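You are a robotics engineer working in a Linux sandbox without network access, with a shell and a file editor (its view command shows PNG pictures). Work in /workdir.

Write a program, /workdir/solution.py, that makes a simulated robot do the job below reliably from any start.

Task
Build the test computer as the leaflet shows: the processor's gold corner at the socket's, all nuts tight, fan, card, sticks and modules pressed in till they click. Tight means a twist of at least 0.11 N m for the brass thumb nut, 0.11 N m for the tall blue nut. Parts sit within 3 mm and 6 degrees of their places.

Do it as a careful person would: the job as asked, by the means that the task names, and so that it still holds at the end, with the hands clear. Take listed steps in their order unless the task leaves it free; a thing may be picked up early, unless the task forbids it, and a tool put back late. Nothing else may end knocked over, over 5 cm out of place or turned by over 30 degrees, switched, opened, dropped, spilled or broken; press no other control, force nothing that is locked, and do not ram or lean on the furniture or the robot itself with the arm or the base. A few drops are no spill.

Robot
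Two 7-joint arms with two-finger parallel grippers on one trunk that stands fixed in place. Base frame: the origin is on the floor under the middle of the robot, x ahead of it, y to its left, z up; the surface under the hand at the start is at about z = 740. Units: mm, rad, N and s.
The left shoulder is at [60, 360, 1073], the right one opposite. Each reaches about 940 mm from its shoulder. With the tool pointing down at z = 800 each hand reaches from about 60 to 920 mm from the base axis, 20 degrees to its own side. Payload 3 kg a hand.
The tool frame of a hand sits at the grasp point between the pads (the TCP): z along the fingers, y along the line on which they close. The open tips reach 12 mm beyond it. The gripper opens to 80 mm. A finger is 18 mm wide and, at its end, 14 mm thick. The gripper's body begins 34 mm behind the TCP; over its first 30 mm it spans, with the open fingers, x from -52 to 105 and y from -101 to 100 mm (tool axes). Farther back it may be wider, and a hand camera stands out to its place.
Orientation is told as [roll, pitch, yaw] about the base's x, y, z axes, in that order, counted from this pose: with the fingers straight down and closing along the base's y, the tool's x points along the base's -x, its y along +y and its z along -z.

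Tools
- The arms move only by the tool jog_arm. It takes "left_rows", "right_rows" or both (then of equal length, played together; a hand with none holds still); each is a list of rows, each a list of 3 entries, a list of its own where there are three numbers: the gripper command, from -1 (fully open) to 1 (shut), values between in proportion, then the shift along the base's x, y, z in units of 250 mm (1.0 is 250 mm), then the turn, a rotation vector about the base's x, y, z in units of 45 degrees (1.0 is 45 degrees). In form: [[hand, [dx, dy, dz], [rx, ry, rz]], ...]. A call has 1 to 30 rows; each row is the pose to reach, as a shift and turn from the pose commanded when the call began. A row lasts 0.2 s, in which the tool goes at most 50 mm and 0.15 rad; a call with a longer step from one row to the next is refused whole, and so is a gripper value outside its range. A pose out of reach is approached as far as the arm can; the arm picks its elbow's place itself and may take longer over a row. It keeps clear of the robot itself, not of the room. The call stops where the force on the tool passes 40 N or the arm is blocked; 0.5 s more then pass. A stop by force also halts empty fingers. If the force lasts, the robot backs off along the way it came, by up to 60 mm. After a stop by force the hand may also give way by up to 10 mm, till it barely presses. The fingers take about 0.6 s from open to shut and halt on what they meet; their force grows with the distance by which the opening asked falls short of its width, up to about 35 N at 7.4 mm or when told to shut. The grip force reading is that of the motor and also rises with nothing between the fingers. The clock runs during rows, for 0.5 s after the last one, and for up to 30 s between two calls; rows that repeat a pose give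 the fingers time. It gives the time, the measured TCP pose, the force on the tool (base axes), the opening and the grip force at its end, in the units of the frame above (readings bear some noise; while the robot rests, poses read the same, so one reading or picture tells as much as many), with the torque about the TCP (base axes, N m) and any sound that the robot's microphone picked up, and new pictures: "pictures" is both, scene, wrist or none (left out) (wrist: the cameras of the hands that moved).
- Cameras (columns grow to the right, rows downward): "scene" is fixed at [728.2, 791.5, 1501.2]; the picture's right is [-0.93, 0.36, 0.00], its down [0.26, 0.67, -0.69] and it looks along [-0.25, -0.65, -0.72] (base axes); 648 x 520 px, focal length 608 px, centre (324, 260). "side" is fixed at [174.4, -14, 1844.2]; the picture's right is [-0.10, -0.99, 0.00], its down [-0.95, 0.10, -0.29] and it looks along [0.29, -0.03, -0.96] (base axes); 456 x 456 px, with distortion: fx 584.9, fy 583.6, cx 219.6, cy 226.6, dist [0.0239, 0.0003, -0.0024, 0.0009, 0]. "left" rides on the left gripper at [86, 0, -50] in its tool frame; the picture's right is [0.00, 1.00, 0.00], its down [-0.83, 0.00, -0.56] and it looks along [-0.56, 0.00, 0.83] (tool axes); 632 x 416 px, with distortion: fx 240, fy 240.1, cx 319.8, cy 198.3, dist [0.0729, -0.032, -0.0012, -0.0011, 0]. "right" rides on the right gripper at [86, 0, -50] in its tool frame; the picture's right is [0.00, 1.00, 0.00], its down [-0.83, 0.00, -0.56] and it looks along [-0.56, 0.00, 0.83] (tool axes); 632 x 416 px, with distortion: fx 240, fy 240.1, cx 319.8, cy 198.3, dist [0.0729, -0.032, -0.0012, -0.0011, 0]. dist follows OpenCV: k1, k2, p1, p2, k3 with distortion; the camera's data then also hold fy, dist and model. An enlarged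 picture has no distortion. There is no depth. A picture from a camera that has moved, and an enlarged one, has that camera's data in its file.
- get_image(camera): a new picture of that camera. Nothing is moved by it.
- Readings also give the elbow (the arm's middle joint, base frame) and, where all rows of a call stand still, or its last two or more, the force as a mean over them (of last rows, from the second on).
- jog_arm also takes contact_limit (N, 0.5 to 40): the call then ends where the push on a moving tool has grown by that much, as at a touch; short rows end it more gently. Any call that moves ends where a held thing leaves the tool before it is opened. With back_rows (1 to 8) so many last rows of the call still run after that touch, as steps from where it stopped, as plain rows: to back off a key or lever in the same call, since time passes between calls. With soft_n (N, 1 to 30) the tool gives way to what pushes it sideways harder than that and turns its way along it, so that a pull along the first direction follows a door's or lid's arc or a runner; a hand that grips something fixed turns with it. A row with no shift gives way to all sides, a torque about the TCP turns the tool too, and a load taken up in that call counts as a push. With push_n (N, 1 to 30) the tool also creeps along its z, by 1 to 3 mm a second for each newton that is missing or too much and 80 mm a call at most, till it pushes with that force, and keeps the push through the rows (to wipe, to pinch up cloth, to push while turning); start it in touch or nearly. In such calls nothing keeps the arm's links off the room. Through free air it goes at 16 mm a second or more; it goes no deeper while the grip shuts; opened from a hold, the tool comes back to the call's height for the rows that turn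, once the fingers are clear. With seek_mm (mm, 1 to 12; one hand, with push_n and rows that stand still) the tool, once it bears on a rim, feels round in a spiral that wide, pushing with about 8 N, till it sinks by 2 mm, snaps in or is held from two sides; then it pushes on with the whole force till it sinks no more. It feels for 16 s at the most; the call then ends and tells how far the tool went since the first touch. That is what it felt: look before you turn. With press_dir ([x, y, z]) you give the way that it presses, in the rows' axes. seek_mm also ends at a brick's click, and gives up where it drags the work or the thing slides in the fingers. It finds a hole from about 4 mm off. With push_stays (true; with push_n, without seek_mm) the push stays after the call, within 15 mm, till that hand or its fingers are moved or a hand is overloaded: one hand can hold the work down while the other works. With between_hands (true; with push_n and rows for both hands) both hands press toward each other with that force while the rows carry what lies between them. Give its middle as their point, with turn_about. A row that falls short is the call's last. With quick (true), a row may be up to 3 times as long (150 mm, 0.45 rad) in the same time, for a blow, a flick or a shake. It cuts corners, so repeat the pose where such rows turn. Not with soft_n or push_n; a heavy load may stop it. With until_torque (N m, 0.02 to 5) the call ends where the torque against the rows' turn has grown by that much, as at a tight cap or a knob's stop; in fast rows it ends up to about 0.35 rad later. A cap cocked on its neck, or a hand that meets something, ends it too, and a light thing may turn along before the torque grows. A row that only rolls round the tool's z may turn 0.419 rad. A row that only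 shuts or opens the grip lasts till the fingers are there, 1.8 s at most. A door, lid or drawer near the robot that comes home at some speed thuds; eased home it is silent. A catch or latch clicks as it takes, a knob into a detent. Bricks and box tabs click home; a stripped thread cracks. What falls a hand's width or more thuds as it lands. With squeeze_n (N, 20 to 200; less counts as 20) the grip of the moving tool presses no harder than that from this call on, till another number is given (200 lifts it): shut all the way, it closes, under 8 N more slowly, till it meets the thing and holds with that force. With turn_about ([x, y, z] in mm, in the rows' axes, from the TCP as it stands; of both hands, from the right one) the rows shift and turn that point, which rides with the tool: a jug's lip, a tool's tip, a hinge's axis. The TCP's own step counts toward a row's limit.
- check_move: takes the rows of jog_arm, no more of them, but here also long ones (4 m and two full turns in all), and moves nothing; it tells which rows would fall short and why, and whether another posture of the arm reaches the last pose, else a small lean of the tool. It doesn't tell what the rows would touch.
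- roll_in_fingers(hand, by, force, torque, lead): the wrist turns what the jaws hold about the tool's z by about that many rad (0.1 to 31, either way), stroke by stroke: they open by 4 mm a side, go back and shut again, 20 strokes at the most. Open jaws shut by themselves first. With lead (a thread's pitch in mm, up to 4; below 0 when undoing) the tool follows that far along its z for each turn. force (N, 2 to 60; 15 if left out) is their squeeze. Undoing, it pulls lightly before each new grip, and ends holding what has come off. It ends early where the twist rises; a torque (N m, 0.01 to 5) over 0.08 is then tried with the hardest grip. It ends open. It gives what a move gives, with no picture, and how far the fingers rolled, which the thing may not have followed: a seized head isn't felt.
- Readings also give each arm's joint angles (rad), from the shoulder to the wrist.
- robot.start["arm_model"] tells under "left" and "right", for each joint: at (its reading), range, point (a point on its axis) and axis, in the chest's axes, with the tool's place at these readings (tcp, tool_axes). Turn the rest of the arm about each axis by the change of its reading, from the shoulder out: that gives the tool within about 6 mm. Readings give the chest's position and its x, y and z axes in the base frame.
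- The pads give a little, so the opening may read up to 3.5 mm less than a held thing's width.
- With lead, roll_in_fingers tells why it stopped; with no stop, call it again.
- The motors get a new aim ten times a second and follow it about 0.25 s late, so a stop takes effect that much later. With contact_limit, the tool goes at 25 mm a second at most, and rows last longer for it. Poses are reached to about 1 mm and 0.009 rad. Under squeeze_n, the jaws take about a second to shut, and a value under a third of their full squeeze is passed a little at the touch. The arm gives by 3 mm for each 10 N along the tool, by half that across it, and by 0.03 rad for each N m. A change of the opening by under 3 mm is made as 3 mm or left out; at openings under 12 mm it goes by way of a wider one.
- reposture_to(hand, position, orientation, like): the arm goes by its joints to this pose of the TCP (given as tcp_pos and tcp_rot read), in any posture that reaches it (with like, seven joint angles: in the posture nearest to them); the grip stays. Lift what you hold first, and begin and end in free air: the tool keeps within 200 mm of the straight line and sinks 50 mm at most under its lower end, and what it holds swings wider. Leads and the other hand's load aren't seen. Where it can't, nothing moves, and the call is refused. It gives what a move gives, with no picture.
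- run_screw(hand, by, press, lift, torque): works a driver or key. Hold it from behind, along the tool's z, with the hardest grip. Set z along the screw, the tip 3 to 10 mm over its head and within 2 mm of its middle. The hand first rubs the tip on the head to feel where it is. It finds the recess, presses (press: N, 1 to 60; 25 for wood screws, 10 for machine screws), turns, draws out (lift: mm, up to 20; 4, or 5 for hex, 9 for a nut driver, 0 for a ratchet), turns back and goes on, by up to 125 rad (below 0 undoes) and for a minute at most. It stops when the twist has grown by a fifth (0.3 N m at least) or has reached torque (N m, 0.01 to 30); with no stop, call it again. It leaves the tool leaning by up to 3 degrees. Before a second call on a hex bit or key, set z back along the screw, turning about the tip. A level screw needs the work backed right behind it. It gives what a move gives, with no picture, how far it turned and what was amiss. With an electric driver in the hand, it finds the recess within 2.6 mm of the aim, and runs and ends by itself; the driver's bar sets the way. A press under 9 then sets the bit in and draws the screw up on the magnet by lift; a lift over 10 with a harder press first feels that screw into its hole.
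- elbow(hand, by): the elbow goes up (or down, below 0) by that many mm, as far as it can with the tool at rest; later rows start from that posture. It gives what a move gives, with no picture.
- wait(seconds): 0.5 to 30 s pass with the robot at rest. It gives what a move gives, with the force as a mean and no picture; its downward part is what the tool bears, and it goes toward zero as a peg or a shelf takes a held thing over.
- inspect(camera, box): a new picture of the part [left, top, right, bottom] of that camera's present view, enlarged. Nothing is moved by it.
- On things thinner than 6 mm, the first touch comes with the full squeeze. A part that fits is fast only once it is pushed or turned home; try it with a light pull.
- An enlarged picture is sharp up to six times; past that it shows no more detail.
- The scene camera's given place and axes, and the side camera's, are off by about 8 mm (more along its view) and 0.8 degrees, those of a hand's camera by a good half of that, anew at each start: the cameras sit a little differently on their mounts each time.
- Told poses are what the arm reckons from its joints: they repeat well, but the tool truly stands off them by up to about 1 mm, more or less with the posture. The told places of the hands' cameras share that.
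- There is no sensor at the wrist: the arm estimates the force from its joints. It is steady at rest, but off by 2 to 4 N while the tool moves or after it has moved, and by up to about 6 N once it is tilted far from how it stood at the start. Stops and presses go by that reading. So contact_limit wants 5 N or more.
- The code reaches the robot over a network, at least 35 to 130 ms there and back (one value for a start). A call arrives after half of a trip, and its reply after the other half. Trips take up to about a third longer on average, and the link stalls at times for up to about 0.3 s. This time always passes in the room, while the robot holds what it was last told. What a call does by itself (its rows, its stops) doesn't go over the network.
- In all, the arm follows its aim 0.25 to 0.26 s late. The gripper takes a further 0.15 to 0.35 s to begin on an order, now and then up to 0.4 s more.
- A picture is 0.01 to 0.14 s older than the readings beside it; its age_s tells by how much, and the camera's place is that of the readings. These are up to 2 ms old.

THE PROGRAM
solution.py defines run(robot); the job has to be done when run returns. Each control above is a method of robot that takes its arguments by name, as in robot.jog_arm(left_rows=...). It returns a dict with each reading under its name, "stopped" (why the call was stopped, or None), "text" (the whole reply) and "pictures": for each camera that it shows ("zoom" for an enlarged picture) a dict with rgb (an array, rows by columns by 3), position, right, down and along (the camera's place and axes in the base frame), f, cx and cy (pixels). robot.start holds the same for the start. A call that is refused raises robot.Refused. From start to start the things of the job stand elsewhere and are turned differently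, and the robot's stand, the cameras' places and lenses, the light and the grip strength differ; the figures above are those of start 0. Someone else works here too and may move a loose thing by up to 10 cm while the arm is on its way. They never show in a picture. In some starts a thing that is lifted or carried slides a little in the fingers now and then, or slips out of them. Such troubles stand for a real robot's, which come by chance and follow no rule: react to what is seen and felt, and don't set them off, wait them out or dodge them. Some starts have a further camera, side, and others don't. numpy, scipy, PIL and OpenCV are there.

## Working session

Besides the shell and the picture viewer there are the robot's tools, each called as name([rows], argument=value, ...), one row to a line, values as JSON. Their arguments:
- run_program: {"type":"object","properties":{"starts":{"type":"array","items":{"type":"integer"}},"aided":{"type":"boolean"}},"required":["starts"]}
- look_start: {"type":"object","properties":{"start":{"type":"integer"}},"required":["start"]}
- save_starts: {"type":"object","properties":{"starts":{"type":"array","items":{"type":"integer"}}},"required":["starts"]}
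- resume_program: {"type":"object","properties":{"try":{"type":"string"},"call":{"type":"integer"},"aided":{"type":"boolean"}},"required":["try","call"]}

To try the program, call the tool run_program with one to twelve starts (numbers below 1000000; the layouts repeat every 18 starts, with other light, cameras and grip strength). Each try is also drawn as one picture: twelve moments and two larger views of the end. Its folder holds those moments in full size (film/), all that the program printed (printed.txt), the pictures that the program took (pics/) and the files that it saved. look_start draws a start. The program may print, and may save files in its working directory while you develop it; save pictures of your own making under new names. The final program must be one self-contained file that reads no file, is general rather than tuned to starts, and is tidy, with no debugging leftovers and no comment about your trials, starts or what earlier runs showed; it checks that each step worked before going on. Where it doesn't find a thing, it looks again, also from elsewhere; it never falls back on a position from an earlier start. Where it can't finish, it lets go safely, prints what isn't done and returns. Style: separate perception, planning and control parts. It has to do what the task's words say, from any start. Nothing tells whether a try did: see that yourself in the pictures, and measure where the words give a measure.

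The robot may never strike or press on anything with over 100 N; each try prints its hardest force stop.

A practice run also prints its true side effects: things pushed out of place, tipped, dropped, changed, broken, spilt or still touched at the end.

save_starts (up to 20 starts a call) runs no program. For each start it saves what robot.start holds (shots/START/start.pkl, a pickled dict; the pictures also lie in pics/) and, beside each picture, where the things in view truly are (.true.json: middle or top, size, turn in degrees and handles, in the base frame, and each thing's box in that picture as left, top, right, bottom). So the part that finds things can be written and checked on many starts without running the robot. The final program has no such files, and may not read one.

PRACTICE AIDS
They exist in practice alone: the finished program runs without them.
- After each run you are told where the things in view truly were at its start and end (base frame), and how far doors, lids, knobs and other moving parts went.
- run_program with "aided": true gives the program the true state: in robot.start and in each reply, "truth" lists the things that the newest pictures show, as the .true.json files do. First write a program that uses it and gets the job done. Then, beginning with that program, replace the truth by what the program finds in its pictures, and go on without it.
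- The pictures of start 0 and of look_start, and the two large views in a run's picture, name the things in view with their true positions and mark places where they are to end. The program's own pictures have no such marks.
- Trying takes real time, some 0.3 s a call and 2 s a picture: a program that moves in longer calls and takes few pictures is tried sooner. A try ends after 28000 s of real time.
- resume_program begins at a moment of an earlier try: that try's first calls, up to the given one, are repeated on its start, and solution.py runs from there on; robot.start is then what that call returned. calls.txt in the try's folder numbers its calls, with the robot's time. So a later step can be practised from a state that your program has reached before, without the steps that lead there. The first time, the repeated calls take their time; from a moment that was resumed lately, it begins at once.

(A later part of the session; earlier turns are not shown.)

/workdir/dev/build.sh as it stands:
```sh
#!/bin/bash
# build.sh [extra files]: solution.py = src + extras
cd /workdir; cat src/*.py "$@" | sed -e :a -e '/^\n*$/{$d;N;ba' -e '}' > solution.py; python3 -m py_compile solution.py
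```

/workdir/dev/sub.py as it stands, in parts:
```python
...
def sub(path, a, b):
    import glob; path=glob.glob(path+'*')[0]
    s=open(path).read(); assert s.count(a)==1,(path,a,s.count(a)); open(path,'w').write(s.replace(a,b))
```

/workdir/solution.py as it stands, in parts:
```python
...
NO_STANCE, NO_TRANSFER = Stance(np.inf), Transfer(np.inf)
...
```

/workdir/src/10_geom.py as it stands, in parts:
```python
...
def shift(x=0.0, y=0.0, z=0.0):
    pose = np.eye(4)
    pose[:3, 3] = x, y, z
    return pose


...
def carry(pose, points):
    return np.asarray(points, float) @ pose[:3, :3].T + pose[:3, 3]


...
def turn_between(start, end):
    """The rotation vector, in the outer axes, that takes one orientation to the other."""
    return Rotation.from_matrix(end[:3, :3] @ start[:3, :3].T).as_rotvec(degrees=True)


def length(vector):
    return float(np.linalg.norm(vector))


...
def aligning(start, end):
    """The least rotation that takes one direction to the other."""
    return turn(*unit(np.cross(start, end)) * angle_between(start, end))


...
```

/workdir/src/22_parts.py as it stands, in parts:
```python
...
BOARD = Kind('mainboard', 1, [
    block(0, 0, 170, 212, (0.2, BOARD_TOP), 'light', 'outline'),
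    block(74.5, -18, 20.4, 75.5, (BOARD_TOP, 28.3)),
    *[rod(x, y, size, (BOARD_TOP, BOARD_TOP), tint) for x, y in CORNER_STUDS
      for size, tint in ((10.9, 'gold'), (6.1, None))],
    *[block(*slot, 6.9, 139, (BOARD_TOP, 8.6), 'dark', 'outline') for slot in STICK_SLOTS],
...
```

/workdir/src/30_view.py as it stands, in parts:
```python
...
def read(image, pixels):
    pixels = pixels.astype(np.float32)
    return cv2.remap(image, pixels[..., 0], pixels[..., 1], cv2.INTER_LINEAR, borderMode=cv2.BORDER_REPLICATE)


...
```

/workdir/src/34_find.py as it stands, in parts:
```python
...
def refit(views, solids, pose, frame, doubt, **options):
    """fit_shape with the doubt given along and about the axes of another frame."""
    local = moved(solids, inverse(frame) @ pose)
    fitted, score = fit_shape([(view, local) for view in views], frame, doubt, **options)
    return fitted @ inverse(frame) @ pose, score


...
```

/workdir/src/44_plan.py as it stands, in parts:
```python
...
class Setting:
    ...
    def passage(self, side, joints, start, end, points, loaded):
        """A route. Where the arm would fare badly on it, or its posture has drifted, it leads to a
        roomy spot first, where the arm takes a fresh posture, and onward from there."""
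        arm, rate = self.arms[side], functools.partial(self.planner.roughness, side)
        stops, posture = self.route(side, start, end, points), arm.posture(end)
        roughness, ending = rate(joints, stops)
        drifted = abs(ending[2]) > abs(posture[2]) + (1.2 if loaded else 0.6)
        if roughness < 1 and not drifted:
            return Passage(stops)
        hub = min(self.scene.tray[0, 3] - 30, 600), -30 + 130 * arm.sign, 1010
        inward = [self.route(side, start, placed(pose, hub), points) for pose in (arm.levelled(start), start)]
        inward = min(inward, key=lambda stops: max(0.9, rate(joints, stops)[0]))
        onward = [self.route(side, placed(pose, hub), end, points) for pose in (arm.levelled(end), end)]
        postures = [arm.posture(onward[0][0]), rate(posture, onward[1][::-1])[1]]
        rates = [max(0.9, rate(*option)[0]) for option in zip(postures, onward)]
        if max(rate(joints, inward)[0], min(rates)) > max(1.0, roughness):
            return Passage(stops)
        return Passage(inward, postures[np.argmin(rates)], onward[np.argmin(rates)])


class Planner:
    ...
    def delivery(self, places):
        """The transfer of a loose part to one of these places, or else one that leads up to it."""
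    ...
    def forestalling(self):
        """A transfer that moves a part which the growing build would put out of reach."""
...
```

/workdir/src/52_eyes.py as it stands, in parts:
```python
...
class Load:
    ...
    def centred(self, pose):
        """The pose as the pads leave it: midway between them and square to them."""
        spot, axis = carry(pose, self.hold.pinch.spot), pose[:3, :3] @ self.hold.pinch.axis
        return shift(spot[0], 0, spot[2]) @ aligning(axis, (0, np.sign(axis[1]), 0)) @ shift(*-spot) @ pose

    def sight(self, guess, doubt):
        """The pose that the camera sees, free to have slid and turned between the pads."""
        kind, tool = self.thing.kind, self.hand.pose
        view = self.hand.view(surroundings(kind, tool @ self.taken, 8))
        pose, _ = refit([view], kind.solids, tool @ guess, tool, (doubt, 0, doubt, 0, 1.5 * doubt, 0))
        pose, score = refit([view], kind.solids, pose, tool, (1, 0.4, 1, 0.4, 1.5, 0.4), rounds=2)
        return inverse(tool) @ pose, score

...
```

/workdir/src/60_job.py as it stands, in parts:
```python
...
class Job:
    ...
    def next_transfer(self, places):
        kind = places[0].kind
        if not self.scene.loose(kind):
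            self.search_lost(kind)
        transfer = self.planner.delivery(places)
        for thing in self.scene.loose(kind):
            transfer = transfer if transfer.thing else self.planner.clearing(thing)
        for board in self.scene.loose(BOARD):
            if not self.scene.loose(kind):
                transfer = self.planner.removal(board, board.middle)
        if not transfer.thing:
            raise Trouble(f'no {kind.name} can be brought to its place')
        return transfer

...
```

```bash
cd /workdir; cat dev/sub.py; cat dev/lib.py | head -120; cat dev/t4.py; ls runs; nproc; free -g
```

```text
import os; os.chdir('/workdir/src')
def sub(path, a, b):
    import glob; path=glob.glob(path+'*')[0]
    s=open(path).read(); assert s.count(a)==1,(path,a,s.count(a)); open(path,'w').write(s.replace(a,b))
import glob,pickle,sys,time
for _f in sorted(glob.glob('/workdir/src/*.py')): exec(compile(open(_f).read(),_f,'exec'))
np.set_printoptions(precision=2,suppress=True,linewidth=200)
def load(run): return pickle.load(open(glob.glob(f'/workdir/runs/{run}')[0]+'/log.pkl','rb'))
def told(p):
    M=np.array([p['right'],p['down'],p['along']]).T; u,s,v=np.linalg.svd(M); T=np.eye(4); T[:3,:3]=u@v; T[:3,3]=p['position']; return T
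def tcp(p):
    T=np.eye(4); T[:3,:3]=p['R']; T[:3,3]=p['tcp']; return T
NOM=np.eye(4); NOM[:3,:3]=np.array([[0,1,0],[-np.cos(np.radians(34)),0,-np.sin(np.radians(34))],[-np.sin(np.radians(34)),0,np.cos(np.radians(34))]]).T; NOM[:3,3]=86,0,-50
def six(T): return np.r_[T[:3,3],Rotation.from_matrix(T[:3,:3]).as_rotvec(degrees=True)]
def overlay(view,items,scale=1,gamma=0.7,crop=None):
    im=(255*(np.clip(view.rgb,0,255)/255)**gamma).astype(np.uint8)[...,::-1].copy()
    im=cv2.resize(im,None,fx=scale,fy=scale,interpolation=cv2.INTER_CUBIC)
    for solids,pose in items:
        P,N,t,o=edge_points(solids,pose,view,900)
        for q,k in zip(view.project(carry(pose,P)),t):
            q=(q+0.5)*scale-0.5
            im[int(round(q[1])),int(round(q[0]))]=(0,0,255) if k else (255,0,255)
            if scale>1.4: cv2.circle(im,(int(q[0]*16),int(q[1]*16)),10,(0,0,255) if k else (255,0,255),-1,cv2.LINE_AA,4)
    if crop: im=im[int(crop[1]*scale):int(crop[3]*scale),int(crop[0]*scale):int(crop[2]*scale)]
    return im
def sheet(ims,cols,name='/workdir/v/a.png',labels=None):
    h=max(i.shape[0] for i in ims); w=max(i.shape[1] for i in ims); rows=(len(ims)+cols-1)//cols
    o=np.zeros((rows*h,cols*w,3),np.uint8)
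    for k,i in enumerate(ims):
        i=i.copy()
        if labels: cv2.putText(i,str(labels[k]),(3,14),0,0.5,(0,255,255),1)
        o[(k//cols)*h:(k//cols)*h+i.shape[0],(k%cols)*w:(k%cols)*w+i.shape[1]]=i
    cv2.imwrite(name,o)
def ray(view,uv):
    f=(np.array(uv,float)-view.centre)/view.focal
    return view.camera[:3,:3]@np.r_[f,1]
def onplane(view,uv,axis,val,pose=np.eye(4)):
    B=inverse(pose); e=carry(B,view.eye); r=B[:3,:3]@ray(view,uv)
    return e+r*(val-e[axis])/r[axis]
def measure(make,par,sets,free,its=5,reach=(1.5,1.0,0.7,0.5,0.5,0.5,0.5,0.5),prior=1.0,verbose=True):
    """make(par,extra)->solids; sets: list of dict(views=[(view,extra)],pose,doubt). Joint fit of dimensions and poses."""
    par=dict(par); p0=dict(par); nf=len(free)
    for it in range(its):
        H=np.eye(nf)*prior; b=np.array([p0[k]-par[k] for k in free],float)*prior; keep=[]; errs=[]; cache={}
        for S in sets:
            basis=np.diag(np.array(S['doubt'],float))[np.array(S['doubt'])>0]
            Js,Ks,es,ws=[],[],[],[]
            for v,x in S['views']:
                if x not in cache: cache[x]=(make(par,x),[make({**par,k:par[k]+0.01},x) for k in free])
                sol,alts=cache[x]
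                ev=Evidence(sol,S['pose'],v,reach[it]*3,700)
                if len(ev.points)<5: continue
                e,s=ev.nearest(S['pose'],max(reach[it]*ev.scale*0.6,0.8))
                K=np.zeros((len(e),nf))
                for o in set(ev.owner):
                    m=ev.owner==o; P=ev.points[m]; a=sol[o].starts; d=sol[o].ends-a
                    t=np.clip(np.einsum('pek,ek->pe',P[:,None]-a,d)/np.maximum((d*d).sum(1),1e-9),0,1)
                    i=np.linalg.norm(a+t[...,None]*d-P[:,None],axis=2).argmin(1); t=t[np.arange(len(P)),i]
                    for k,alt in enumerate(alts):
                        Q=alt[o].starts[i]+(alt[o].ends-alt[o].starts)[i]*t[:,None]
                        K[m,k]=np.sum((v.project(carry(S['pose'],Q))-ev.pixels[m])*ev.normals[m],1)/0.01
                Js.append(ev.rates(S['pose'],basis) if len(basis) else np.zeros((len(e),0))); Ks.append(K); es.append(e)
                ws.append(s/(1+(e/max(reach[it]*ev.scale*0.5,0.8))**2)**2)
                errs.append(e[s>0.4])
            J,K,e,w=np.vstack(Js),np.vstack(Ks),np.concatenate(es),np.concatenate(ws)
            A=np.linalg.inv(J.T@(J*w[:,None])+np.eye(len(basis))*1.0); B=J.T@(K*w[:,None]); c=J.T@(w*e)
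            H+=K.T@(K*w[:,None])-B.T@A@B; b+=K.T@(w*e)-B.T@A@c; keep.append((S,basis,A,B,c))
        d=np.linalg.solve(H,b) if nf else np.zeros(0)
        for k,x in zip(free,d): par[k]+=x
        for S,basis,A,B,c in keep:
            if len(basis): S['pose']=nudged(S['pose'],(A@(c-B@d))@basis)
    sd=np.sqrt(np.diag(np.linalg.inv(H))) if nf else []
    if verbose: print('rms',round(1.48*np.median(abs(np.concatenate(errs))),2),' '.join(f'{k}={par[k]:.2f}'+('?' if s>0.3 else '') for k,s in zip(free,sd)))
    return par
def ba_mount(t,r):
    T=NOM@turn(*r); T[:3,3]+=t; return T
BA={4:((4.68,4.73,-4.21),(0.44,-0.68,0.06)),22:((-8.24,-1.07,1.8),(0.24,-0.48,0.27)),9:((-1.23,4.23,0.98),(-0.58,-0.48,0.42))}
def getview(run,n):
    d=pickle.load(open(glob.glob(f'/workdir/runs/{run}')[0]+f'/views/{n:03d}.pkl','rb')); d['rgb']=cv2.imdecode(d['png'],1)
    v=View(d,d['pose']@d['mount'],d['balance'],[(finger_solids(d['w'])+HAND_BODY[:1],d['pose'])]); v.d=d; return v
def allviews(run,tag=None):
    n=len(glob.glob(glob.glob(f'/workdir/runs/{run}')[0]+'/views/*.pkl')); V=[getview(run,i+1) for i in range(n)]
    return [v for v in V if tag is None or v.d['tag']==tag]
def show(v,scale=1,gamma=0.7): return overlay(v,[],scale,gamma)
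def tri(pairs):
    A=np.zeros((3,3));b=np.zeros(3)
    for v,uv in pairs:
        r=unit(ray(v,uv)); M=np.eye(3)-np.outer(r,r); A+=M; b+=M@v.eye
    return np.linalg.solve(A,b)
def ortho(v,pose,xs,ys,z,S,gamma=0.6,grid=10):
    X,Y=np.meshgrid(np.arange(xs[1],xs[0],-1/S),np.arange(ys[1],ys[0],-1/S),indexing='ij')
    im=read(v.rgb,v.project(carry(pose,np.stack([X,Y,np.full_like(X,z)],-1))))
    im=(255*(np.clip(im,0,255)/255)**gamma).astype('u1')[...,::-1].copy()
    if grid:
        for x in range(int(np.ceil(xs[0]/grid))*grid,int(xs[1])+1,grid):
            r=int(round((xs[1]-x)*S)); cv2.line(im,(0,r),(8,r),(0,0,255)); cv2.putText(im,str(x),(9,r+4),0,0.35,(0,0,255))
            for y in range(int(np.ceil(ys[0]/grid))*grid,int(ys[1])+1,grid): cv2.circle(im,(int(round((ys[1]-y)*S)),r),1,(0,0,255),-1)
        for y in range(int(np.ceil(ys[0]/grid))*grid,int(ys[1])+1,grid):
            c=int(round((ys[1]-y)*S)); cv2.putText(im,str(y),(c-10,12),0,0.35,(0,0,255))
    return im
def old005(i):
    p=load('005_start0')[i]; m=MOUNT0[p['cam']]; v=View(p,tcp(p)@m,(.98,.98,1.045),[(finger_solids(80)+HAND_BODY[:1],tcp(p))]); return v
MOUNT0={'left':getview('010*',7).d['mount'],'right':getview('010*',24).d['mount']}
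import re
def kind_of(n): return next(k for k in KINDS+[TRAY] if k.name.startswith(n))
_PL=[FRAME_PLACE]+[p for ps in STEPS for p in ps]
def restore(d):
    sc=Scene(d['tray']); sc.seen=np.unpackbits(d['seen'])[:len(sc.seen)]>0
    for n,pose,pl,done in d['things']:
        t=Thing(kind_of(n),pose); t.place=None if pl is None else _PL[pl]; t.done=done; sc.things.append(t)
    return sc
def ids(run):
    out=[]
    for l in open(glob.glob(f'/workdir/runs/{run}')[0]+'/log.txt'):
        m=re.match(r'\[\d+\] id v(\d+) (.*?) ([\d.-]+) \[(.*)\] yaw (\S+) tilt (\d+)',l)
        if m: out.append((int(m[1]),kind_of(m[2]),float(m[3]),np.array(m[4].split(),float)))
    return out
def reid(run,n):
    _,kind,m0,pos=next(e for e in ids(run) if e[0]==n); v=getview(run,n)
    if not v.d['state']: return v,kind,*identify(v,kind,v.project(pos),unblocked(v),lambda *a:TABLE)
    sc=restore(v.d['state']); vb=v.behind(sc.blockers())
    px=(np.array(v.rgb.shape[1::-1])-1)/2 if kind.radius<100 and v.inside(v.project(pos),60) and length(v.project(pos)-[316,208])<90 else v.project(pos+(0,0,8))
    m,pose=identify(vb,kind,px,sc.unexplained(vb,kind)&unblocked(v),sc.support); return vb,kind,m,pose
def idsheet(items,cols=3,scale=0.66):
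# dry run of the planner on saved scenes
exec(open('/workdir/dev/lib.py').read())
def tl(T): return f'({T[0,3]:.0f},{T[1,3]:.0f} y{heading(T[:3,1])-90:.0f} p{np.degrees(np.arcsin(np.clip(T[2,0],-1,1))):.0f})'
def scene(n):
    d,truth=pickle.load(open(f'/workdir/dev/scene{n}.pkl','rb')); sc=restore(d); sc.seen[:]=True
    for t in sc.things:
        if t.kind in KEYED and np.trace(t.pose[:3,:3])<-0.9 and t.pose[2,2]>.9: t.pose=t.pose@turn(z=180)
        if t.kind is YELLOW and t.pose[2,0]>.9: t.pose=t.pose@turn(z=180)
    for t in sc.things:
        if t.kind in(SPACER,BRASS_NUT): t.pose=shift(*t.middle[:2],740)
    if not sc.of(PROCESSOR): sc.things.append(Thing(PROCESSOR,sc.tray@shift(-61.7,84.5,14)))
    for t in sc.of(FRAME): t.pose=shift(*sc.tray[:3,3])@shift(-10,275.5,0)
    return sc
class Sim:
    def __init__(s,P): s.P=P; s.T=dict(REST_POSES); s.j={k:a.posture(s.T[k]) for k,a in P.arms.items()}; s.log=[]; s.n=0
    def go(s,side,*stops):
        a=s.P.arms[side]
        for T in stops:
            for p in a.way(s.T[side],T,20,5):
                s.j[side]=j=a.reach(s.j[side],p,2); F,pts,_=a.forward(j)
                s.log.append(((pts[3,1]-s.P.scene.tray[1,3]+300) if side=='right' else 999,np.minimum(j-a.limits[:,0],a.limits[:,1]-j)[:3].min(),length(F[:3,3]-p[:3,3])))
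            s.T[side]=T
    def route(s,side,T,th=None):
        p=s.P.setting(th).passage(side,s.j[side],s.T[side],T,body_skin()[::5],bool(th)); s.go(side,*p.stops)
        if p.onward: s.j[side]=p.posture; s.T[side]=p.onward[0]; s.go(side,*p.onward); s.n+=1; s.h+='H' if th else 'h'
    def rest(s,side): s.route(side,REST_POSES[side])
    def transfer(s,tr):
        side=tr.pick.side; o='left' if side=='right' else 'right'; s.log=[]; s.h=''
        if s.T[o] is not REST_POSES[o]: s.rest(o); s.T[o]=REST_POSES[o]
        s.route(side,lookout(tr.pick.tool)); s.go(side,tr.pick.tool); s.route(side,lookout(tr.put.tool),tr.thing); s.go(side,tr.put.tool,lookout(tr.put.tool))
        L=np.array(s.log); return s.h+(f'!E{L[:,0].min():.0f}' if L[:,0].min()<150 else '')+(f'!J{L[:,1].min():.1f}' if L[:,1].min()<.5 else '')+(f'!M{L[:,2].max():.0f}' if L[:,2].max()>3 else '')
for n in map(int,sys.argv[1:]):
    s=pickle.load(open(f'/workdir/shots/{n}/start.pkl','rb')); arms={k:Arm(s,k) for k in('left','right')}
    sc=scene(n); P=Planner(sc,arms); t0=time.time(); out=[]; sim=Sim(P)
    for places in STEPS:
        places=list(places); k=places[0].kind; tries=0; out.append('| '+k.name[:3])
        while places and tries<12:
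            tries+=1
            if not sc.loose(k):
                th=Thing(k,sc.pose_of(places[0])); th.place=places.pop(0); th.done=True; sc.things.append(th); out.append('miss'); continue
            tr=P.forestalling() if k is BOARD else NO_TRANSFER
            tr=tr if tr.thing else P.delivery(places)
            for th in sc.loose(k): tr=tr if tr.thing else P.clearing(th)
            if not tr.thing:
                out.append('FAIL'); pickle.dump(dict(tray=sc.tray,seen=np.packbits(sc.seen),things=[(t.kind.name,t.pose,_PL.index(t.place) if t.place else None,t.done) for t in sc.things],places=[_PL.index(p) for p in places]),open(f'/tmp/fail_{n}_{k.name[:3]}.pkl','wb')); th=sc.loose(k)[0]; th.pose=sc.pose_of(places[0]); th.place=places.pop(0); continue
            P.busy_side=tr.pick.side; th=tr.thing
            txt=f'{tr.pick.side[0]}{tr.cost:.0f}'+(f'p{lean_of(tr.pick.tool):.0f}/{lean_of(tr.put.tool):.0f}' if max(lean_of(tr.pick.tool),lean_of(tr.put.tool))>13 else '')
            txt+=sim.transfer(tr)
            if tr.place:
                th.place=tr.place; th.pose=shift(z=2-tr.place.inside)@tr.put.part; places.remove(tr.place)
                if tr.place.fixing=='screw': sw=P.setting(th).sweep(th); txt+=f'~{sw.side[0]}{sw.first-sw.last:.0f}{"p%d"%lean_of(sw.hold.tool) if lean_of(sw.hold.tool)>1 else ""}' if sw.cost<np.inf else '~FAIL'
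                if tr.place.fixing=='press': txt+=f'^{P.setting(th).crowning(th).cost:.0f}'+('o' if length(tr.hold.pinch.spot[:2])>5 else '')
            else: th.pose=tr.put.part; txt=f'[{th.kind.name[:3]} {txt}]'
            out.append(txt)
    print(n,*out,f'{time.time()-t0:.0f}s rep{sim.n}',flush=True)
002_start0
003_start0
004_start0
005_start0
006_start0
006_start18
007_start22
007_start4
007_start9
008_start36
008_start37
008_start38
008_start39
008_start40
008_start41
008_start42
008_start43
008_start44
008_start45
008_start46
008_start47
009_start48
009_start49
009_start50
009_start51
009_start52
009_start53
010_start0
011_start0
012_start0
013_start0
014_start0
015_start0
016_start0
017_start0
018_start54
018_start55
018_start56
018_start57
018_start58
018_start59
019_start3
2
               total        used        free      shared  buff/cache   available
Mem:               3           0           3           0           0           3
Swap:              0           0           0
```

```bash
cd /workdir; cat > /tmp/p.py <<'EOF'
exec(open('/workdir/dev/sub.py').read())
sub('44',"""        if roughness < 1 and not drifted:
            return Passage(stops)
""","""        near = length((end - start)[:2, 3]) < 40 and length(turn_between(start, end)) < 15
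        if near or (roughness < 1 and not drifted):
            return Passage(stops)
""")
sub('60',"""        transfer = self.planner.delivery(places)
""","""        transfer = self.planner.forestalling() if kind is BOARD else NO_TRANSFER
        transfer = transfer if transfer.thing else self.planner.delivery(places)
""")
sub('52',"""        pose, _ = refit([view], kind.solids, tool @ guess, tool, (doubt, 0, doubt, 0, 1.5 * doubt, 0))
""","""        swivel = 0.5 * doubt * (kind is BOARD)
        pose, _ = refit([view], kind.solids, tool @ guess, tool, (doubt, 0, doubt, swivel, 1.5 * doubt, swivel))
""")
sub('52',"""        spot, axis = carry(pose, self.hold.pinch.spot), pose[:3, :3] @ self.hold.pinch.axis
        return shift(spot[0], 0, spot[2]) @ aligning(axis, (0, np.sign(axis[1]), 0)) @ shift(*-spot) @ pose
""","""        spot, axis = carry(pose, self.hold.pinch.spot), pose[:3, :3] @ self.hold.pinch.axis
        squaring = np.eye(4) if self.thing.kind is BOARD else aligning(axis, (0, np.sign(axis[1]), 0))
        return shift(spot[0], 0, spot[2]) @ squaring @ shift(*-spot) @ pose
""")
EOF
python3 /tmp/p.py; echo '{}' > dev/cfg.json; dev/build.sh dev/hook.py
```

```text
(no output)
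```

run_program(starts=[72,73], aided=true)

```text
start 72: the program ran to its end; ended at 990 s after 628 calls; force stops 0; side effects: none; picture: runs/020_start72/film.png
truly, at the start (base frame, mm): small mainboard middle [594.0, 415.0, 769.0], turned 40.0 degrees; orange board spacer middle [519.0, 255.0, 747.0], turned 14.0 degrees; orange board spacer middle [687.0, 189.0, 747.0], turned -91.0 degrees; orange board spacer middle [483.0, 198.0, 747.0], turned 45.0 degrees; small processor middle [573.0, -160.0, 757.0], turned -90.0 degrees; heat sink middle [474.0, -277.0, 755.0], turned -102.0 degrees; brass thumb nut middle [549.0, 182.0, 747.0], turned 173.0 degrees; brass thumb nut middle [439.0, 43.0, 747.0], turned -76.0 degrees; brass thumb nut middle [458.0, 105.0, 747.0], turned 125.0 degrees; brass thumb nut middle [499.0, 10.0, 747.0], turned 23.0 degrees; tall blue nut middle [430.0, -81.0, 749.0], turned -16.0 degrees; tall blue nut middle [448.0, -34.0, 749.0], turned -148.0 degrees; white sink fan middle [564.0, -283.0, 752.0], turned 117.0 degrees; blue memory stick middle [717.0, -285.0, 762.0], turned -90.0 degrees; blue memory stick middle [675.0, -285.0, 762.0], turned -90.0 degrees; green network card middle [675.0, -152.0, 776.0], turned -90.0 degrees
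truly, at the end (base frame, mm): small mainboard middle [631.0, 42.0, 798.0], turned -89.0 degrees; orange board spacer middle [705.0, 141.0, 775.0], turned 53.0 degrees; orange board spacer middle [552.0, 136.0, 775.0], turned -84.0 degrees; orange board spacer middle [709.0, -51.0, 775.0], turned -111.0 degrees; orange board spacer middle [558.0, -55.0, 775.0], turned -15.0 degrees; small processor middle [573.0, -160.0, 757.0], turned -90.0 degrees; heat sink middle [474.0, -277.0, 755.0], turned -102.0 degrees; brass thumb nut middle [544.0, 170.0, 749.0], turned -173.0 degrees; brass thumb nut middle [709.0, -51.0, 791.0], turned 170.0 degrees; brass thumb nut middle [704.0, 140.0, 794.0], turned -136.0 degrees; brass thumb nut middle [502.0, 8.0, 747.0], turned 68.0 degrees; tall blue nut middle [430.0, -81.0, 749.0], turned -16.0 degrees; tall blue nut middle [448.0, -34.0, 749.0], turned -148.0 degrees; white sink fan middle [564.0, -283.0, 752.0], turned 117.0 degrees; blue memory stick middle [717.0, -285.0, 762.0], turned -90.0 degrees; blue memory stick middle [675.0, -285.0, 762.0], turned -90.0 degrees
Trouble: the mainboard is not in its place.
Trouble: jog_arm was refused: row 2 steps farther than a row can; nothing moved.
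Trouble: the brass nut is not in its place.
Trouble: the build is not where it was.
Trouble: the build is not where it was.
Trouble: the left hand did not arrive: out of reach.
Trouble: the build is not where it was.
Trouble: the right hand did not arrive: out of reach.
Trouble: the build is not where it was.
Trouble: the right hand did not arrive: out of reach.
Trouble: the left hand did not arrive: out of reach.
Stopped: the left hand did not arrive: out of reach.
Not done: brass nut, brass nut, brass nut, processor, heat sink, blue nut, blue nut, fan, memory stick, memory stick, network card, red module, purple module, yellow module

start 73: the program ran to its end; ended at 1242 s after 751 calls; force stops 0; side effects: none; picture: runs/020_start73/film.png
truly, at the start (base frame, mm): small mainboard middle [542.0, 294.0, 772.0], turned 114.0 degrees; orange board spacer middle [570.0, 160.0, 747.0], turned 84.0 degrees; orange board spacer middle [439.0, 121.0, 747.0], turned 81.0 degrees; small processor middle [573.0, -210.0, 757.0], turned -90.0 degrees; heat sink middle [548.0, -500.0, 755.0], turned 69.0 degrees; brass thumb nut middle [447.0, 271.0, 747.0], turned 149.0 degrees; brass thumb nut middle [469.0, 164.0, 747.0], turned -169.0 degrees; brass thumb nut middle [464.0, 20.0, 747.0], turned 5.0 degrees; brass thumb nut middle [506.0, 41.0, 747.0], turned -32.0 degrees; tall blue nut middle [466.0, -64.0, 755.0], turned -110.0 degrees; tall blue nut middle [462.0, -150.0, 749.0], turned 85.0 degrees; white sink fan middle [572.0, -297.0, 752.0], turned -81.0 degrees; blue memory stick middle [717.0, -335.0, 762.0], turned -90.0 degrees; blue memory stick middle [675.0, -335.0, 762.0], turned -90.0 degrees; green network card middle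 [675.0, -202.0, 776.0], turned -90.0 degrees; yellow power module middle [623.0, -370.0, 764.0], turned -90.0 degrees
truly, at the end (base frame, mm): small mainboard middle [625.0, -19.0, 797.0], turned -91.0 degrees; orange board spacer middle [702.0, 75.0, 775.0], turned 142.0 degrees; orange board spacer middle [547.0, -115.0, 775.0], turned 112.0 degrees; orange board spacer middle [699.0, -116.0, 775.0], turned 4.0 degrees; orange board spacer middle [550.0, 77.0, 775.0], turned 98.0 degrees; small processor middle [624.0, -38.0, 790.0], turned -91.0 degrees; heat sink middle [625.0, -37.0, 808.0], turned -90.0 degrees; brass thumb nut middle [547.0, -115.0, 791.0], turned 41.0 degrees; brass thumb nut middle [550.0, 77.0, 791.0], turned 155.0 degrees; brass thumb nut middle [702.0, 75.0, 791.0], turned -32.0 degrees; brass thumb nut middle [699.0, -117.0, 791.0], turned -29.0 degrees; tall blue nut middle [466.0, -64.0, 755.0], turned -110.0 degrees; tall blue nut middle [462.0, -150.0, 749.0], turned 85.0 degrees; white sink fan middle [572.0, -297.0, 752.0], turned -81.0 degrees; blue memory stick middle [717.0, -335.0, 762.0], turned -90.0 degrees; blue memory stick middle [675.0, -335.0, 762.0], turned -90.0 degrees
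Trouble: there is no room for the hand at the processor.
Trouble: the heat sink is not in its place.
Trouble: no heat sink can be brought to its place.
Trouble: no heat sink can be brought to its place.
Trouble: no heat sink can be brought to its place.
Trouble: no heat sink can be brought to its place.
Trouble: no heat sink can be brought to its place.
Trouble: no heat sink can be brought to its place.
Trouble: no heat sink can be brought to its place.
Trouble: no heat sink can be brought to its place.
Trouble: no heat sink can be brought to its place.
Stopped: no heat sink can be brought to its place.
Not done: heat sink, blue nut, blue nut, fan, memory stick, memory stick, network card, red module, purple module, yellow module
```

```bash
cd /workdir; grep -v "^\[[0-9]*\] [lr] " runs/020_start72/log.txt | cut -c1-170 | sed -n 1,200p
```

```text
[8] calib left 0.9 [ 1.21 -2.68 0.06 0.34 -0.2 0.34] [1.03 0.98 0.99]
[16] calib right 0.88 [-3.85 -3.36 -8.42 -0.21 -0.4 -0.44] [1. 0.99 1.01]
[19] id v8 tray 0.72 [ 635.4 -244.7 740. ] yaw 0 tilt 0
[19] tray [ 635.37 -244.72 740. 0. 0. -0.02]
[23] id v10 frame 0.27 [623.8 -89.8 740. ] yaw 0 tilt 0
[24] id v11 memory stick 0.6 [ 716.1 -284.9 745. ] yaw 0 tilt 0
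[25] id v12 memory stick 0.65 [ 674.1 -284.8 745. ] yaw 0 tilt 0
[26] id v13 yellow module 0.73 [ 533.1 -423.4 746.5] yaw -267 tilt 90
[27] id v14 fan 0.21 [623.3 -5.7 740. ] yaw 40 tilt 0
[28] id v15 fan 0.33 [ 477.5 -270.7 740. ] yaw -12 tilt 0
[29] id v16 fan 0.84 [ 563.3 -282.8 745. ] yaw 27 tilt 0
[30] id v17 heat sink 0.21 [560. -43.5 740. ] yaw -15 tilt 0
[31] id v18 heat sink 0.77 [ 473.3 -276.8 740. ] yaw -12 tilt 0
[32] id v19 processor 0.7 [ 572.3 -159.3 754. ] yaw 0 tilt 0
[33] id v20 red module 0.54 [ 566.1 -339.7 745. ] yaw 0 tilt 0
[34] id v21 purple module 0.59 [ 621.5 -239.9 745. ] yaw 0 tilt 0
[35] id v22 blue nut 0.83 [444.1 -84.2 746.4] yaw -195 tilt 82
[36] id v23 blue nut 0.83 [434.4 -41.6 746.4] yaw 32 tilt 82
[37] id v24 brass nut 0.23 [447.6 107.1 749.3] yaw -23 tilt 90
[38] id v25 brass nut 0.83 [437.8 44.7 740. ] yaw 0 tilt 0
[39] id v26 brass nut 0.82 [498.7 11.3 740. ] yaw 0 tilt 0
[42] id v28 frame 0.62 [624.8 27.9 740. ] yaw 0 tilt 0
[43] id v29 network card 0.47 [ 676. -154.8 745. ] yaw 0 tilt 0
[44] id v30 brass nut 0.75 [457.6 102.8 740. ] yaw 0 tilt 0
[45] id v31 brass nut 0.82 [549. 180.4 740. ] yaw 0 tilt 0
[46] id v32 spacer 0.87 [518.8 252.5 740. ] yaw 0 tilt 0
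[47] id v33 spacer 0.87 [482.8 195.9 740. ] yaw 0 tilt 0
[48] id v34 spacer 0.88 [685.8 186.5 740. ] yaw 0 tilt 0
[49] id v35 spacer 0.05 [ 566.7 -349.1 745. ] yaw 0 tilt 0
[53] id v37 mainboard 0.73 [594. 413.7 755.5] yaw -230 tilt 5
[57] == spacer 4 sim 43 real 56 cpu 14
[57] TRANSFER spacer left 3.2 (686,187,753 y-30 p-4) -> (701,-68,791 y-45 p-4) PLACE [-0.2 0. 13. ]
[59] again v40 spacer True 0.87 d [0.6 2.5 0. ] [0. 0. 0.]
[63] sight v41 spacer 0.91 [ 0.6 -0. -0.6 0. 0.1 -0. ]
[67] build v43 True 0.7 [625.07 30.01 740. 0. 0. 0.22] d [0.3 2.07]
[68] sight v44 spacer 0.95 [-0.2 -0. 0.1 0. 0.2 -0. ]
[70] height spacer 2.5 xy [ 0.2 -0.1]
[73] seated v45 spacer 0.82 [-0.7 -0.4 0.1 -0. 1.5 0. ]
[73] == spacer 3 sim 71 real 88 cpu 24
[73] TRANSFER spacer left 3.9 (519,252,753 y-60 p0) -> (701,126,791 y-15 p0) PLACE [ 0. 0. 13.]
[75] again v46 spacer True 0.88 d [-0. 2.5 0. ] [0. 0. 0.]
[79] sight v47 spacer 0.89 [ 0.4 -0. -0.7 -0. 0.1 -0. ]
[83] build v49 True 0.59 [624.59 30.54 740. 0. 0. -0.18] d [-0.48 0.53]
[84] sight v50 spacer 0.91 [0. 0. 0. 0.1 0.1 0.1]
[86] height spacer -0.4 xy [ 0.5 -0.2]
[89] seated v51 spacer 0.86 [ 0.1 0.1 0.8 0.1 -0.2 -0. ]
[89] == spacer 2 sim 96 real 116 cpu 30
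[89] TRANSFER spacer left 3.8 (483,196,753 y-30 p4) -> (548,-65,791 y-90 p4) PLACE [ 0.2 0. 13. ]
[91] again v52 spacer True 0.89 d [-0.3 2.2 0. ] [0. 0. 0.]
[95] sight v53 spacer 0.88 [ 0. 0. -0.7 -0.1 0.1 -0. ]
[99] build v55 True 0.64 [625.01 30.1 740. 0. 0. 0.01] d [ 0.42 -0.44]
[100] sight v56 spacer 0.94 [-0.2 -0. 0.1 -0. 0.1 -0. ]
[102] height spacer -0.1 xy [0.4 0.4]
[105] seated v57 spacer 0.82 [-0.6 0.3 0.7 0.1 1.2 0. ]
[105] == spacer 1 sim 121 real 146 cpu 35
[105] TRANSFER mainboard left 2.4 (570,395,773 y-50 p-8) -> (831,393,756 y0 p-4) ASIDE [ 0. 32. 15.5]
[107] again v58 mainboard True 0.7 d [-0.6 -0.3 -1.6] [-0.4 -0.1 0.2]
[111] sight v59 mainboard 0.87 [-0. -0. 0.1 0. 0.1 -0. ]
[114] sight v60 mainboard 0.84 [ 0.3 0.1 0.1 1.1 -2.8 2. ]
[116] height mainboard 0.7 xy [-0.1 -0.2]
[119] again v61 mainboard True 0.7 d [-0. 0.1 0.6] [-0.2 -0.1 -0. ]
[119] == spacer 1 sim 142 real 168 cpu 38
[123] id v63 spacer 0.86 [558.8 403. 740. ] yaw 0 tilt 0
[123] TRANSFER spacer left 3.8 (559,403,753 y-45 p4) -> (549,126,791 y-15 p4) PLACE [ 0.2 0. 13. ]
[125] again v64 spacer True 0.86 d [-0.2 0.1 0. ] [0. 0. 0.]
[129] sight v65 spacer 0.89 [ 0.7 0. -0.7 -0. 0.2 -0. ]
[133] build v67 True 0.6 [624.92 29.79 740. 0. 0. -0.07] d [-0.08 -0.31]
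[134] sight v68 spacer 0.93 [ 0. -0. -0. 0.1 -0.1 0. ]
[136] height spacer -0.2 xy [ 0.2 -0.3]
[139] seated v69 spacer 0.88 [-0.5 -0.4 0.4 -0.1 0.2 0. ]
[139] == mainboard 1 sim 172 real 205 cpu 44
[139] TRANSFER mainboard left 1.7 (830,393,756 y-0 p-4) -> (625,62,802 y-180 p-4) PLACE [ 0. 32. 15.5]
[143] build v70 True 0.6 [625.78 29.82 740. 0. 0. 0.04] d [0.86 0.02]
[146] again v71 mainboard True 0.7 d [-0.2 -0. 0.2] [0. 0.1 0. ]
[150] sight v72 mainboard 0.85 [-0.2 -0. 0.1 0.1 0.1 -0.1]
[154] sight v73 mainboard 0.7 [ 1.5 -0. 2. 0.5 -13.4 5.2]
[156] height mainboard 12.3 xy [ 0.6 -0. ]
[157] height mainboard -1.1 xy [1.8 1.4]
[160] seated v74 mainboard 0.52 [-0.4 0.1 4.4 -0.8 -1.9 -2.6]
[160] TROUBLE the mainboard is not in its place
[161] == mainboard 1 sim 225 real 273 cpu 50
[161] TRANSFER mainboard left 1.0 (626,63,801 y0 p-2) -> (626,62,802 y0 p0) PLACE [ 0. 32. 15.5]
[163] build v75 True 0.59 [625.52 31.4 740. 0. 0. 0.11] d [-0.26 1.59]
[165] again v76 mainboard True 0.72 d [-1.9 -0.2 -2.9] [ 0.7 1.8 -0.3]
[169] sight v77 mainboard 0.84 [ 0.2 -0. 0.1 0.1 0.1 0. ]
[172] sight v78 mainboard 0.84 [-0.1 -0.1 0. -0.7 0.6 -0.2]
[174] height mainboard 12.7 xy [ 0.4 -0.2]
[175] height mainboard 0.3 xy [-0.7 0.8]
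[178] seated v79 mainboard 0.73 [-0. -0.1 0.3 -0.2 -0.2 0. ]
[178] == brass nut 4 sim 250 real 311 cpu 52
[178] TRANSFER brass nut right 2.1 (438,45,756 y-240 p0) -> (701,-65,806 y30 p-0) PLACE [ 0. 0. 16.5]
[181] again v80 brass nut True 0.73 d [ 1.2 -1.4 0. ] [0. 0. 0.]
[185] sight v81 brass nut 0.75 [ 0.7 -0.1 -0.9 -0. 0.2 -0.1]
[189] build v83 True 0.81 [625.33 30.24 782.8 0.07 0.02 0.13] d [ 0.29 -0.29]
[190] sight v84 brass nut 0.78 [-0.2 0. 0.1 0.2 0.1 0.1]
[192] height brass nut 4.2 xy [-0.3 0.7]
[195] seated v85 brass nut 0.72 [ 0.1 1.3 4.2 1.1 -0. -0. ]
[195] == brass nut 4 sim 281 real 344 cpu 59
[195] sweep 14.8 right 21.0 50 -40
[198] build v87 True 0.81 [625.27 30.16 782.8 0.07 0.02 0.12] d [-0.06 -0.09]
[199] seated v88 brass nut 0.7 [-0.2 0.6 5. -0.9 -0.4 -0. ]
[222] proof False
[256] proof False
[294] proof False
[316] proof False
[338] proof False
[360] proof False
[379] proof True
[382] seated v89 brass nut 0.76 [-0. 0. 0.1 -1. -0.6 0. ]
[382] == brass nut 3 sim 524 real 803 cpu 63
[382] TRANSFER brass nut left 2.5 (458,103,756 y-30 p4) -> (701,126,806 y-30 p4) PLACE [-0.3 -0. 16.5]
[385] again v90 brass nut True 0.74 d [0.1 1.9 0. ] [0. 0. 0.]
[389] sight v91 brass nut 0.76 [ 0.5 -0. -0.7 -0.1 -0.2 0.1]
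[393] build v93 True 0.85 [625.03 30.01 782.8 0.07 0.02 0.18] d [-0.24 -0.15]
[394] sight v94 brass nut 0.76 [ 0.1 0. -0.1 -0. -0.1 -0. ]
[396] height brass nut 3.9 xy [0.2 0.1]
[399] seated v95 brass nut 0.75 [-0. -0.3 3.9 -0.2 -0.1 -0. ]
[399] == brass nut 3 sim 550 real 835 cpu 68
[399] sweep 13.6 left 15.0 45 -45
[402] build v97 True 0.83 [625.17 28.75 782.8 0.07 0.02 -0.02] d [ 0.14 -1.26]
[403] seated v98 brass nut 0.7 [ 1.9 -0.6 5.4 0.2 0.4 -0. ]
[426] proof False
[445] REFUSED jog_arm was refused: row 2 steps farther than a row can; nothing moved
[445] TROUBLE jog_arm was refused: row 2 steps farther than a row can; nothing moved
[446] == brass nut 3 sim 632 real 977 cpu 70
[446] sweep 13.6 left 15.0 45 -45
[449] build v100 True 0.44 [631.16 30.38 782.8 0.07 0.02 1.2 ] d [5.99 1.63]
[450] seated v101 brass nut 0.09 [ 1.2 0. 8.6 -0.3 0.1 0. ]
[450] TROUBLE the brass nut is not in its place
[451] == brass nut 3 sim 639 real 988 cpu 72
[451] TRANSFER brass nut left 2.0 (549,180,758 y-60 p0) -> (705,128,808 y-29 p0) PLACE [ 0. 0. 18.]
[453] again v102 brass nut True 0.75 d [0.2 2.1 0. ] [0. 0. 0.]
[457] sight v103 brass nut 0.78 [ 0.6 0. -0.4 0. -0.1 0. ]
[461] build v105 False 0.29 [631.16 30.38 782.8 0.07 0.02 1.2 ] d [0. 0.]
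[463] sight v106 brass nut 0.76 [-0.2 0. 0.1 0.1 0.3 0. ]
[466] TROUBLE the build is not where it was
[467] == brass nut 3 sim 662 real 1016 cpu 75
[467] TRANSFER brass nut left 2.7 (499,11,760 y-15 p0) -> (705,128,809 y1 p0) PLACE [ 0. 0. 19.5]
[469] again v107 brass nut True 0.75 d [ 0.4 -1.4 0. ] [0. 0. 0.]
[473] sight v108 brass nut 0.76 [ 0.4 0. -0.8 -0. -0.1 -0. ]
[477] build v110 False 0.36 [631.16 30.38 782.8 0.07 0.02 1.2 ] d [0. 0.]
[479] sight v111 brass nut 0.78 [ 0.1 -0. -0. 0. -0. 0. ]
[481] height brass nut -0.1 xy [-0.2 0.4]
[484] again v112 brass nut True 0.76 d [ 0.5 -0.1 0. ] [0. 0. 0.]
[484] TROUBLE the build is not where it was
[485] == brass nut 3 sim 687 real 1041 cpu 77
[485] TRANSFER brass nut left 3.6 (499,10,756 y15 p-4) -> (705,128,806 y31 p-4) PLACE [-0.3 0. 16.5]
[487] again v113 brass nut True 0.77 d [-0.3 0.4 0. ] [0. 0. 0.]
[491] sight v114 brass nut 0.8 [ 0.5 0. -0.6 0.1 0. 0.1]
[495] build v116 True 0.46 [631.11 27.61 782.79 0.07 0.02 1.19] d [-0.05 -2.78]
[496] sight v117 brass nut 0.79 [-0. -0. 1.2 -0.1 0.1 0.1]
[498] height brass nut 16.7 xy [0.8 0.1]
[499] height brass nut 11.2 xy [-3.2 -5.1]
[502] build v119 True 0.48 [630.84 26.88 782.79 0.07 0.02 1.37] d [-0.27 -0.73]
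[503] sight v120 brass nut 0.79 [ 0. -0.1 0.6 -0.2 -0.6 0.2]
[505] height brass nut 13.2 xy [ 0.7 -0.6]
[506] height brass nut 13.1 xy [ 1.1 -3. ]
[509] sight v121 brass nut 0.81 [ 0.3 -0.1 -0.1 -0.2 0.7 0.2]
[511] height brass nut 0.1 xy [ 0.4 -0.2]
[514] again v122 brass nut True 0.76 d [-0.4 0. 0. ] [0. 0. 0.]
[514] TROUBLE the left hand did not arrive: out of reach
[515] == brass nut 3 sim 754 real 1177 cpu 80
[515] TRANSFER brass nut left 3.9 (499,10,758 y-165 p4) -> (704,124,808 y-134 p4) PLACE [-0.4 -0. 18. ]
[517] again v123 brass nut True 0.74 d [-0. 0.2 0. ] [0. 0. 0.]
[521] sight v124 brass nut 0.3 [-0.2 -0.1 -0.3 -0. -0. 0.1]
[525] build v126 False 0.34 [630.84 26.88 782.79 0.07 0.02 1.37] d [0. 0.]
[527] sight v127 brass nut 0.76 [ 0.5 0. -0.3 -0.1 0.2 0. ]
[529] height brass nut -0.1 xy [ 0.2 -0. ]
[532] again v128 brass nut True 0.72 d [ 0.4 -0.2 0. ] [0. 0. 0.]
[532] TROUBLE the build is not where it was
[533] == brass nut 3 sim 783 real 1205 cpu 83
[533] TRANSFER brass nut right 6.5 (499,10,756 y15 p-4) -> (704,124,806 y31 p-4) PLACE [ 0.3 0. 16.5]
[536] again v129 brass nut True 0.76 d [-0. 0. 0.] [0. 0. 0.]
[540] sight v130 brass nut 0.78 [ 0.6 -0.1 -0.9 0. -0. 0.2]
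[544] build v132 True 0.41 [631.48 22.91 782.79 0.07 0.02 1.37] d [ 0.64 -3.97]
[545] sight v133 brass nut 0.76 [-0.1 0. 0.1 -0.2 0.2 -0.2]
[547] height brass nut 12.9 xy [0.4 0.8]
[548] height brass nut 12.3 xy [-4.1 -1.7]
[551] sight v134 brass nut 0.79 [-0. 0. 0. 0. 1.3 -0.2]
[553] height brass nut 5.9 xy [ 0.2 -0.2]
[556] again v135 brass nut True 0.76 d [ 0.6 -0.6 0. ] [0. 0. 0.]
[556] TROUBLE the right hand did not arrive: out of reach
[557] == brass nut 3 sim 840 real 1287 cpu 87
[557] TRANSFER brass nut right 6.9 (500,10,756 y-15 p-4) -> (705,121,806 y1 p-4) PLACE [ 0.3 0. 16.5]
[560] again v136 brass nut True 0.76 d [0.1 0.1 0. ] [0. 0. 0.]
[564] sight v137 brass nut 0.76 [ 0.8 -0. -1.1 0.1 0.3 0. ]
[568] build v139 False 0.32 [631.48 22.91 782.79 0.07 0.02 1.37] d [0. 0.]
[571] sight v140 brass nut 0.79 [-0.2 -0. 0.2 -0.1 0.2 -0.2]
[573] height brass nut 4.4 xy [-0.3 -0.8]
[576] again v141 brass nut True 0.74 d [ 0.4 -0.2 0. ] [0. 0. 0.]
[576] TROUBLE the build is not where it was
[577] == brass nut 3 sim 877 real 1326 cpu 92
[577] TRANSFER brass nut right 7.2 (499,10,761 y-210 p13) -> (703,120,811 y-164 p12) PLACE [ 1.9 0. 20.8]
[579] again v142 brass nut True 0.7 d [0.2 0.2 0. ] [0. 0. 0.]
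[583] sight v143 brass nut 0.65 [ 0.3 0. -1. -0. -0.6 -0. ]
[587] build v145 True 0.4 [632.15 22.61 782.79 0.07 0.02 1.2 ] d [ 0.67 -0.31]
[588] sight v146 brass nut 0.68 [-0.4 0. 0.3 0. 0. -0.1]
[590] height brass nut 9.2 xy [0.4 0.4]
[591] height brass nut 8.4 xy [-1. -1.1]
[595] sight v147 brass nut 0.61 [ 0.1 -0.1 0.2 -0.1 -2.6 0. ]
```

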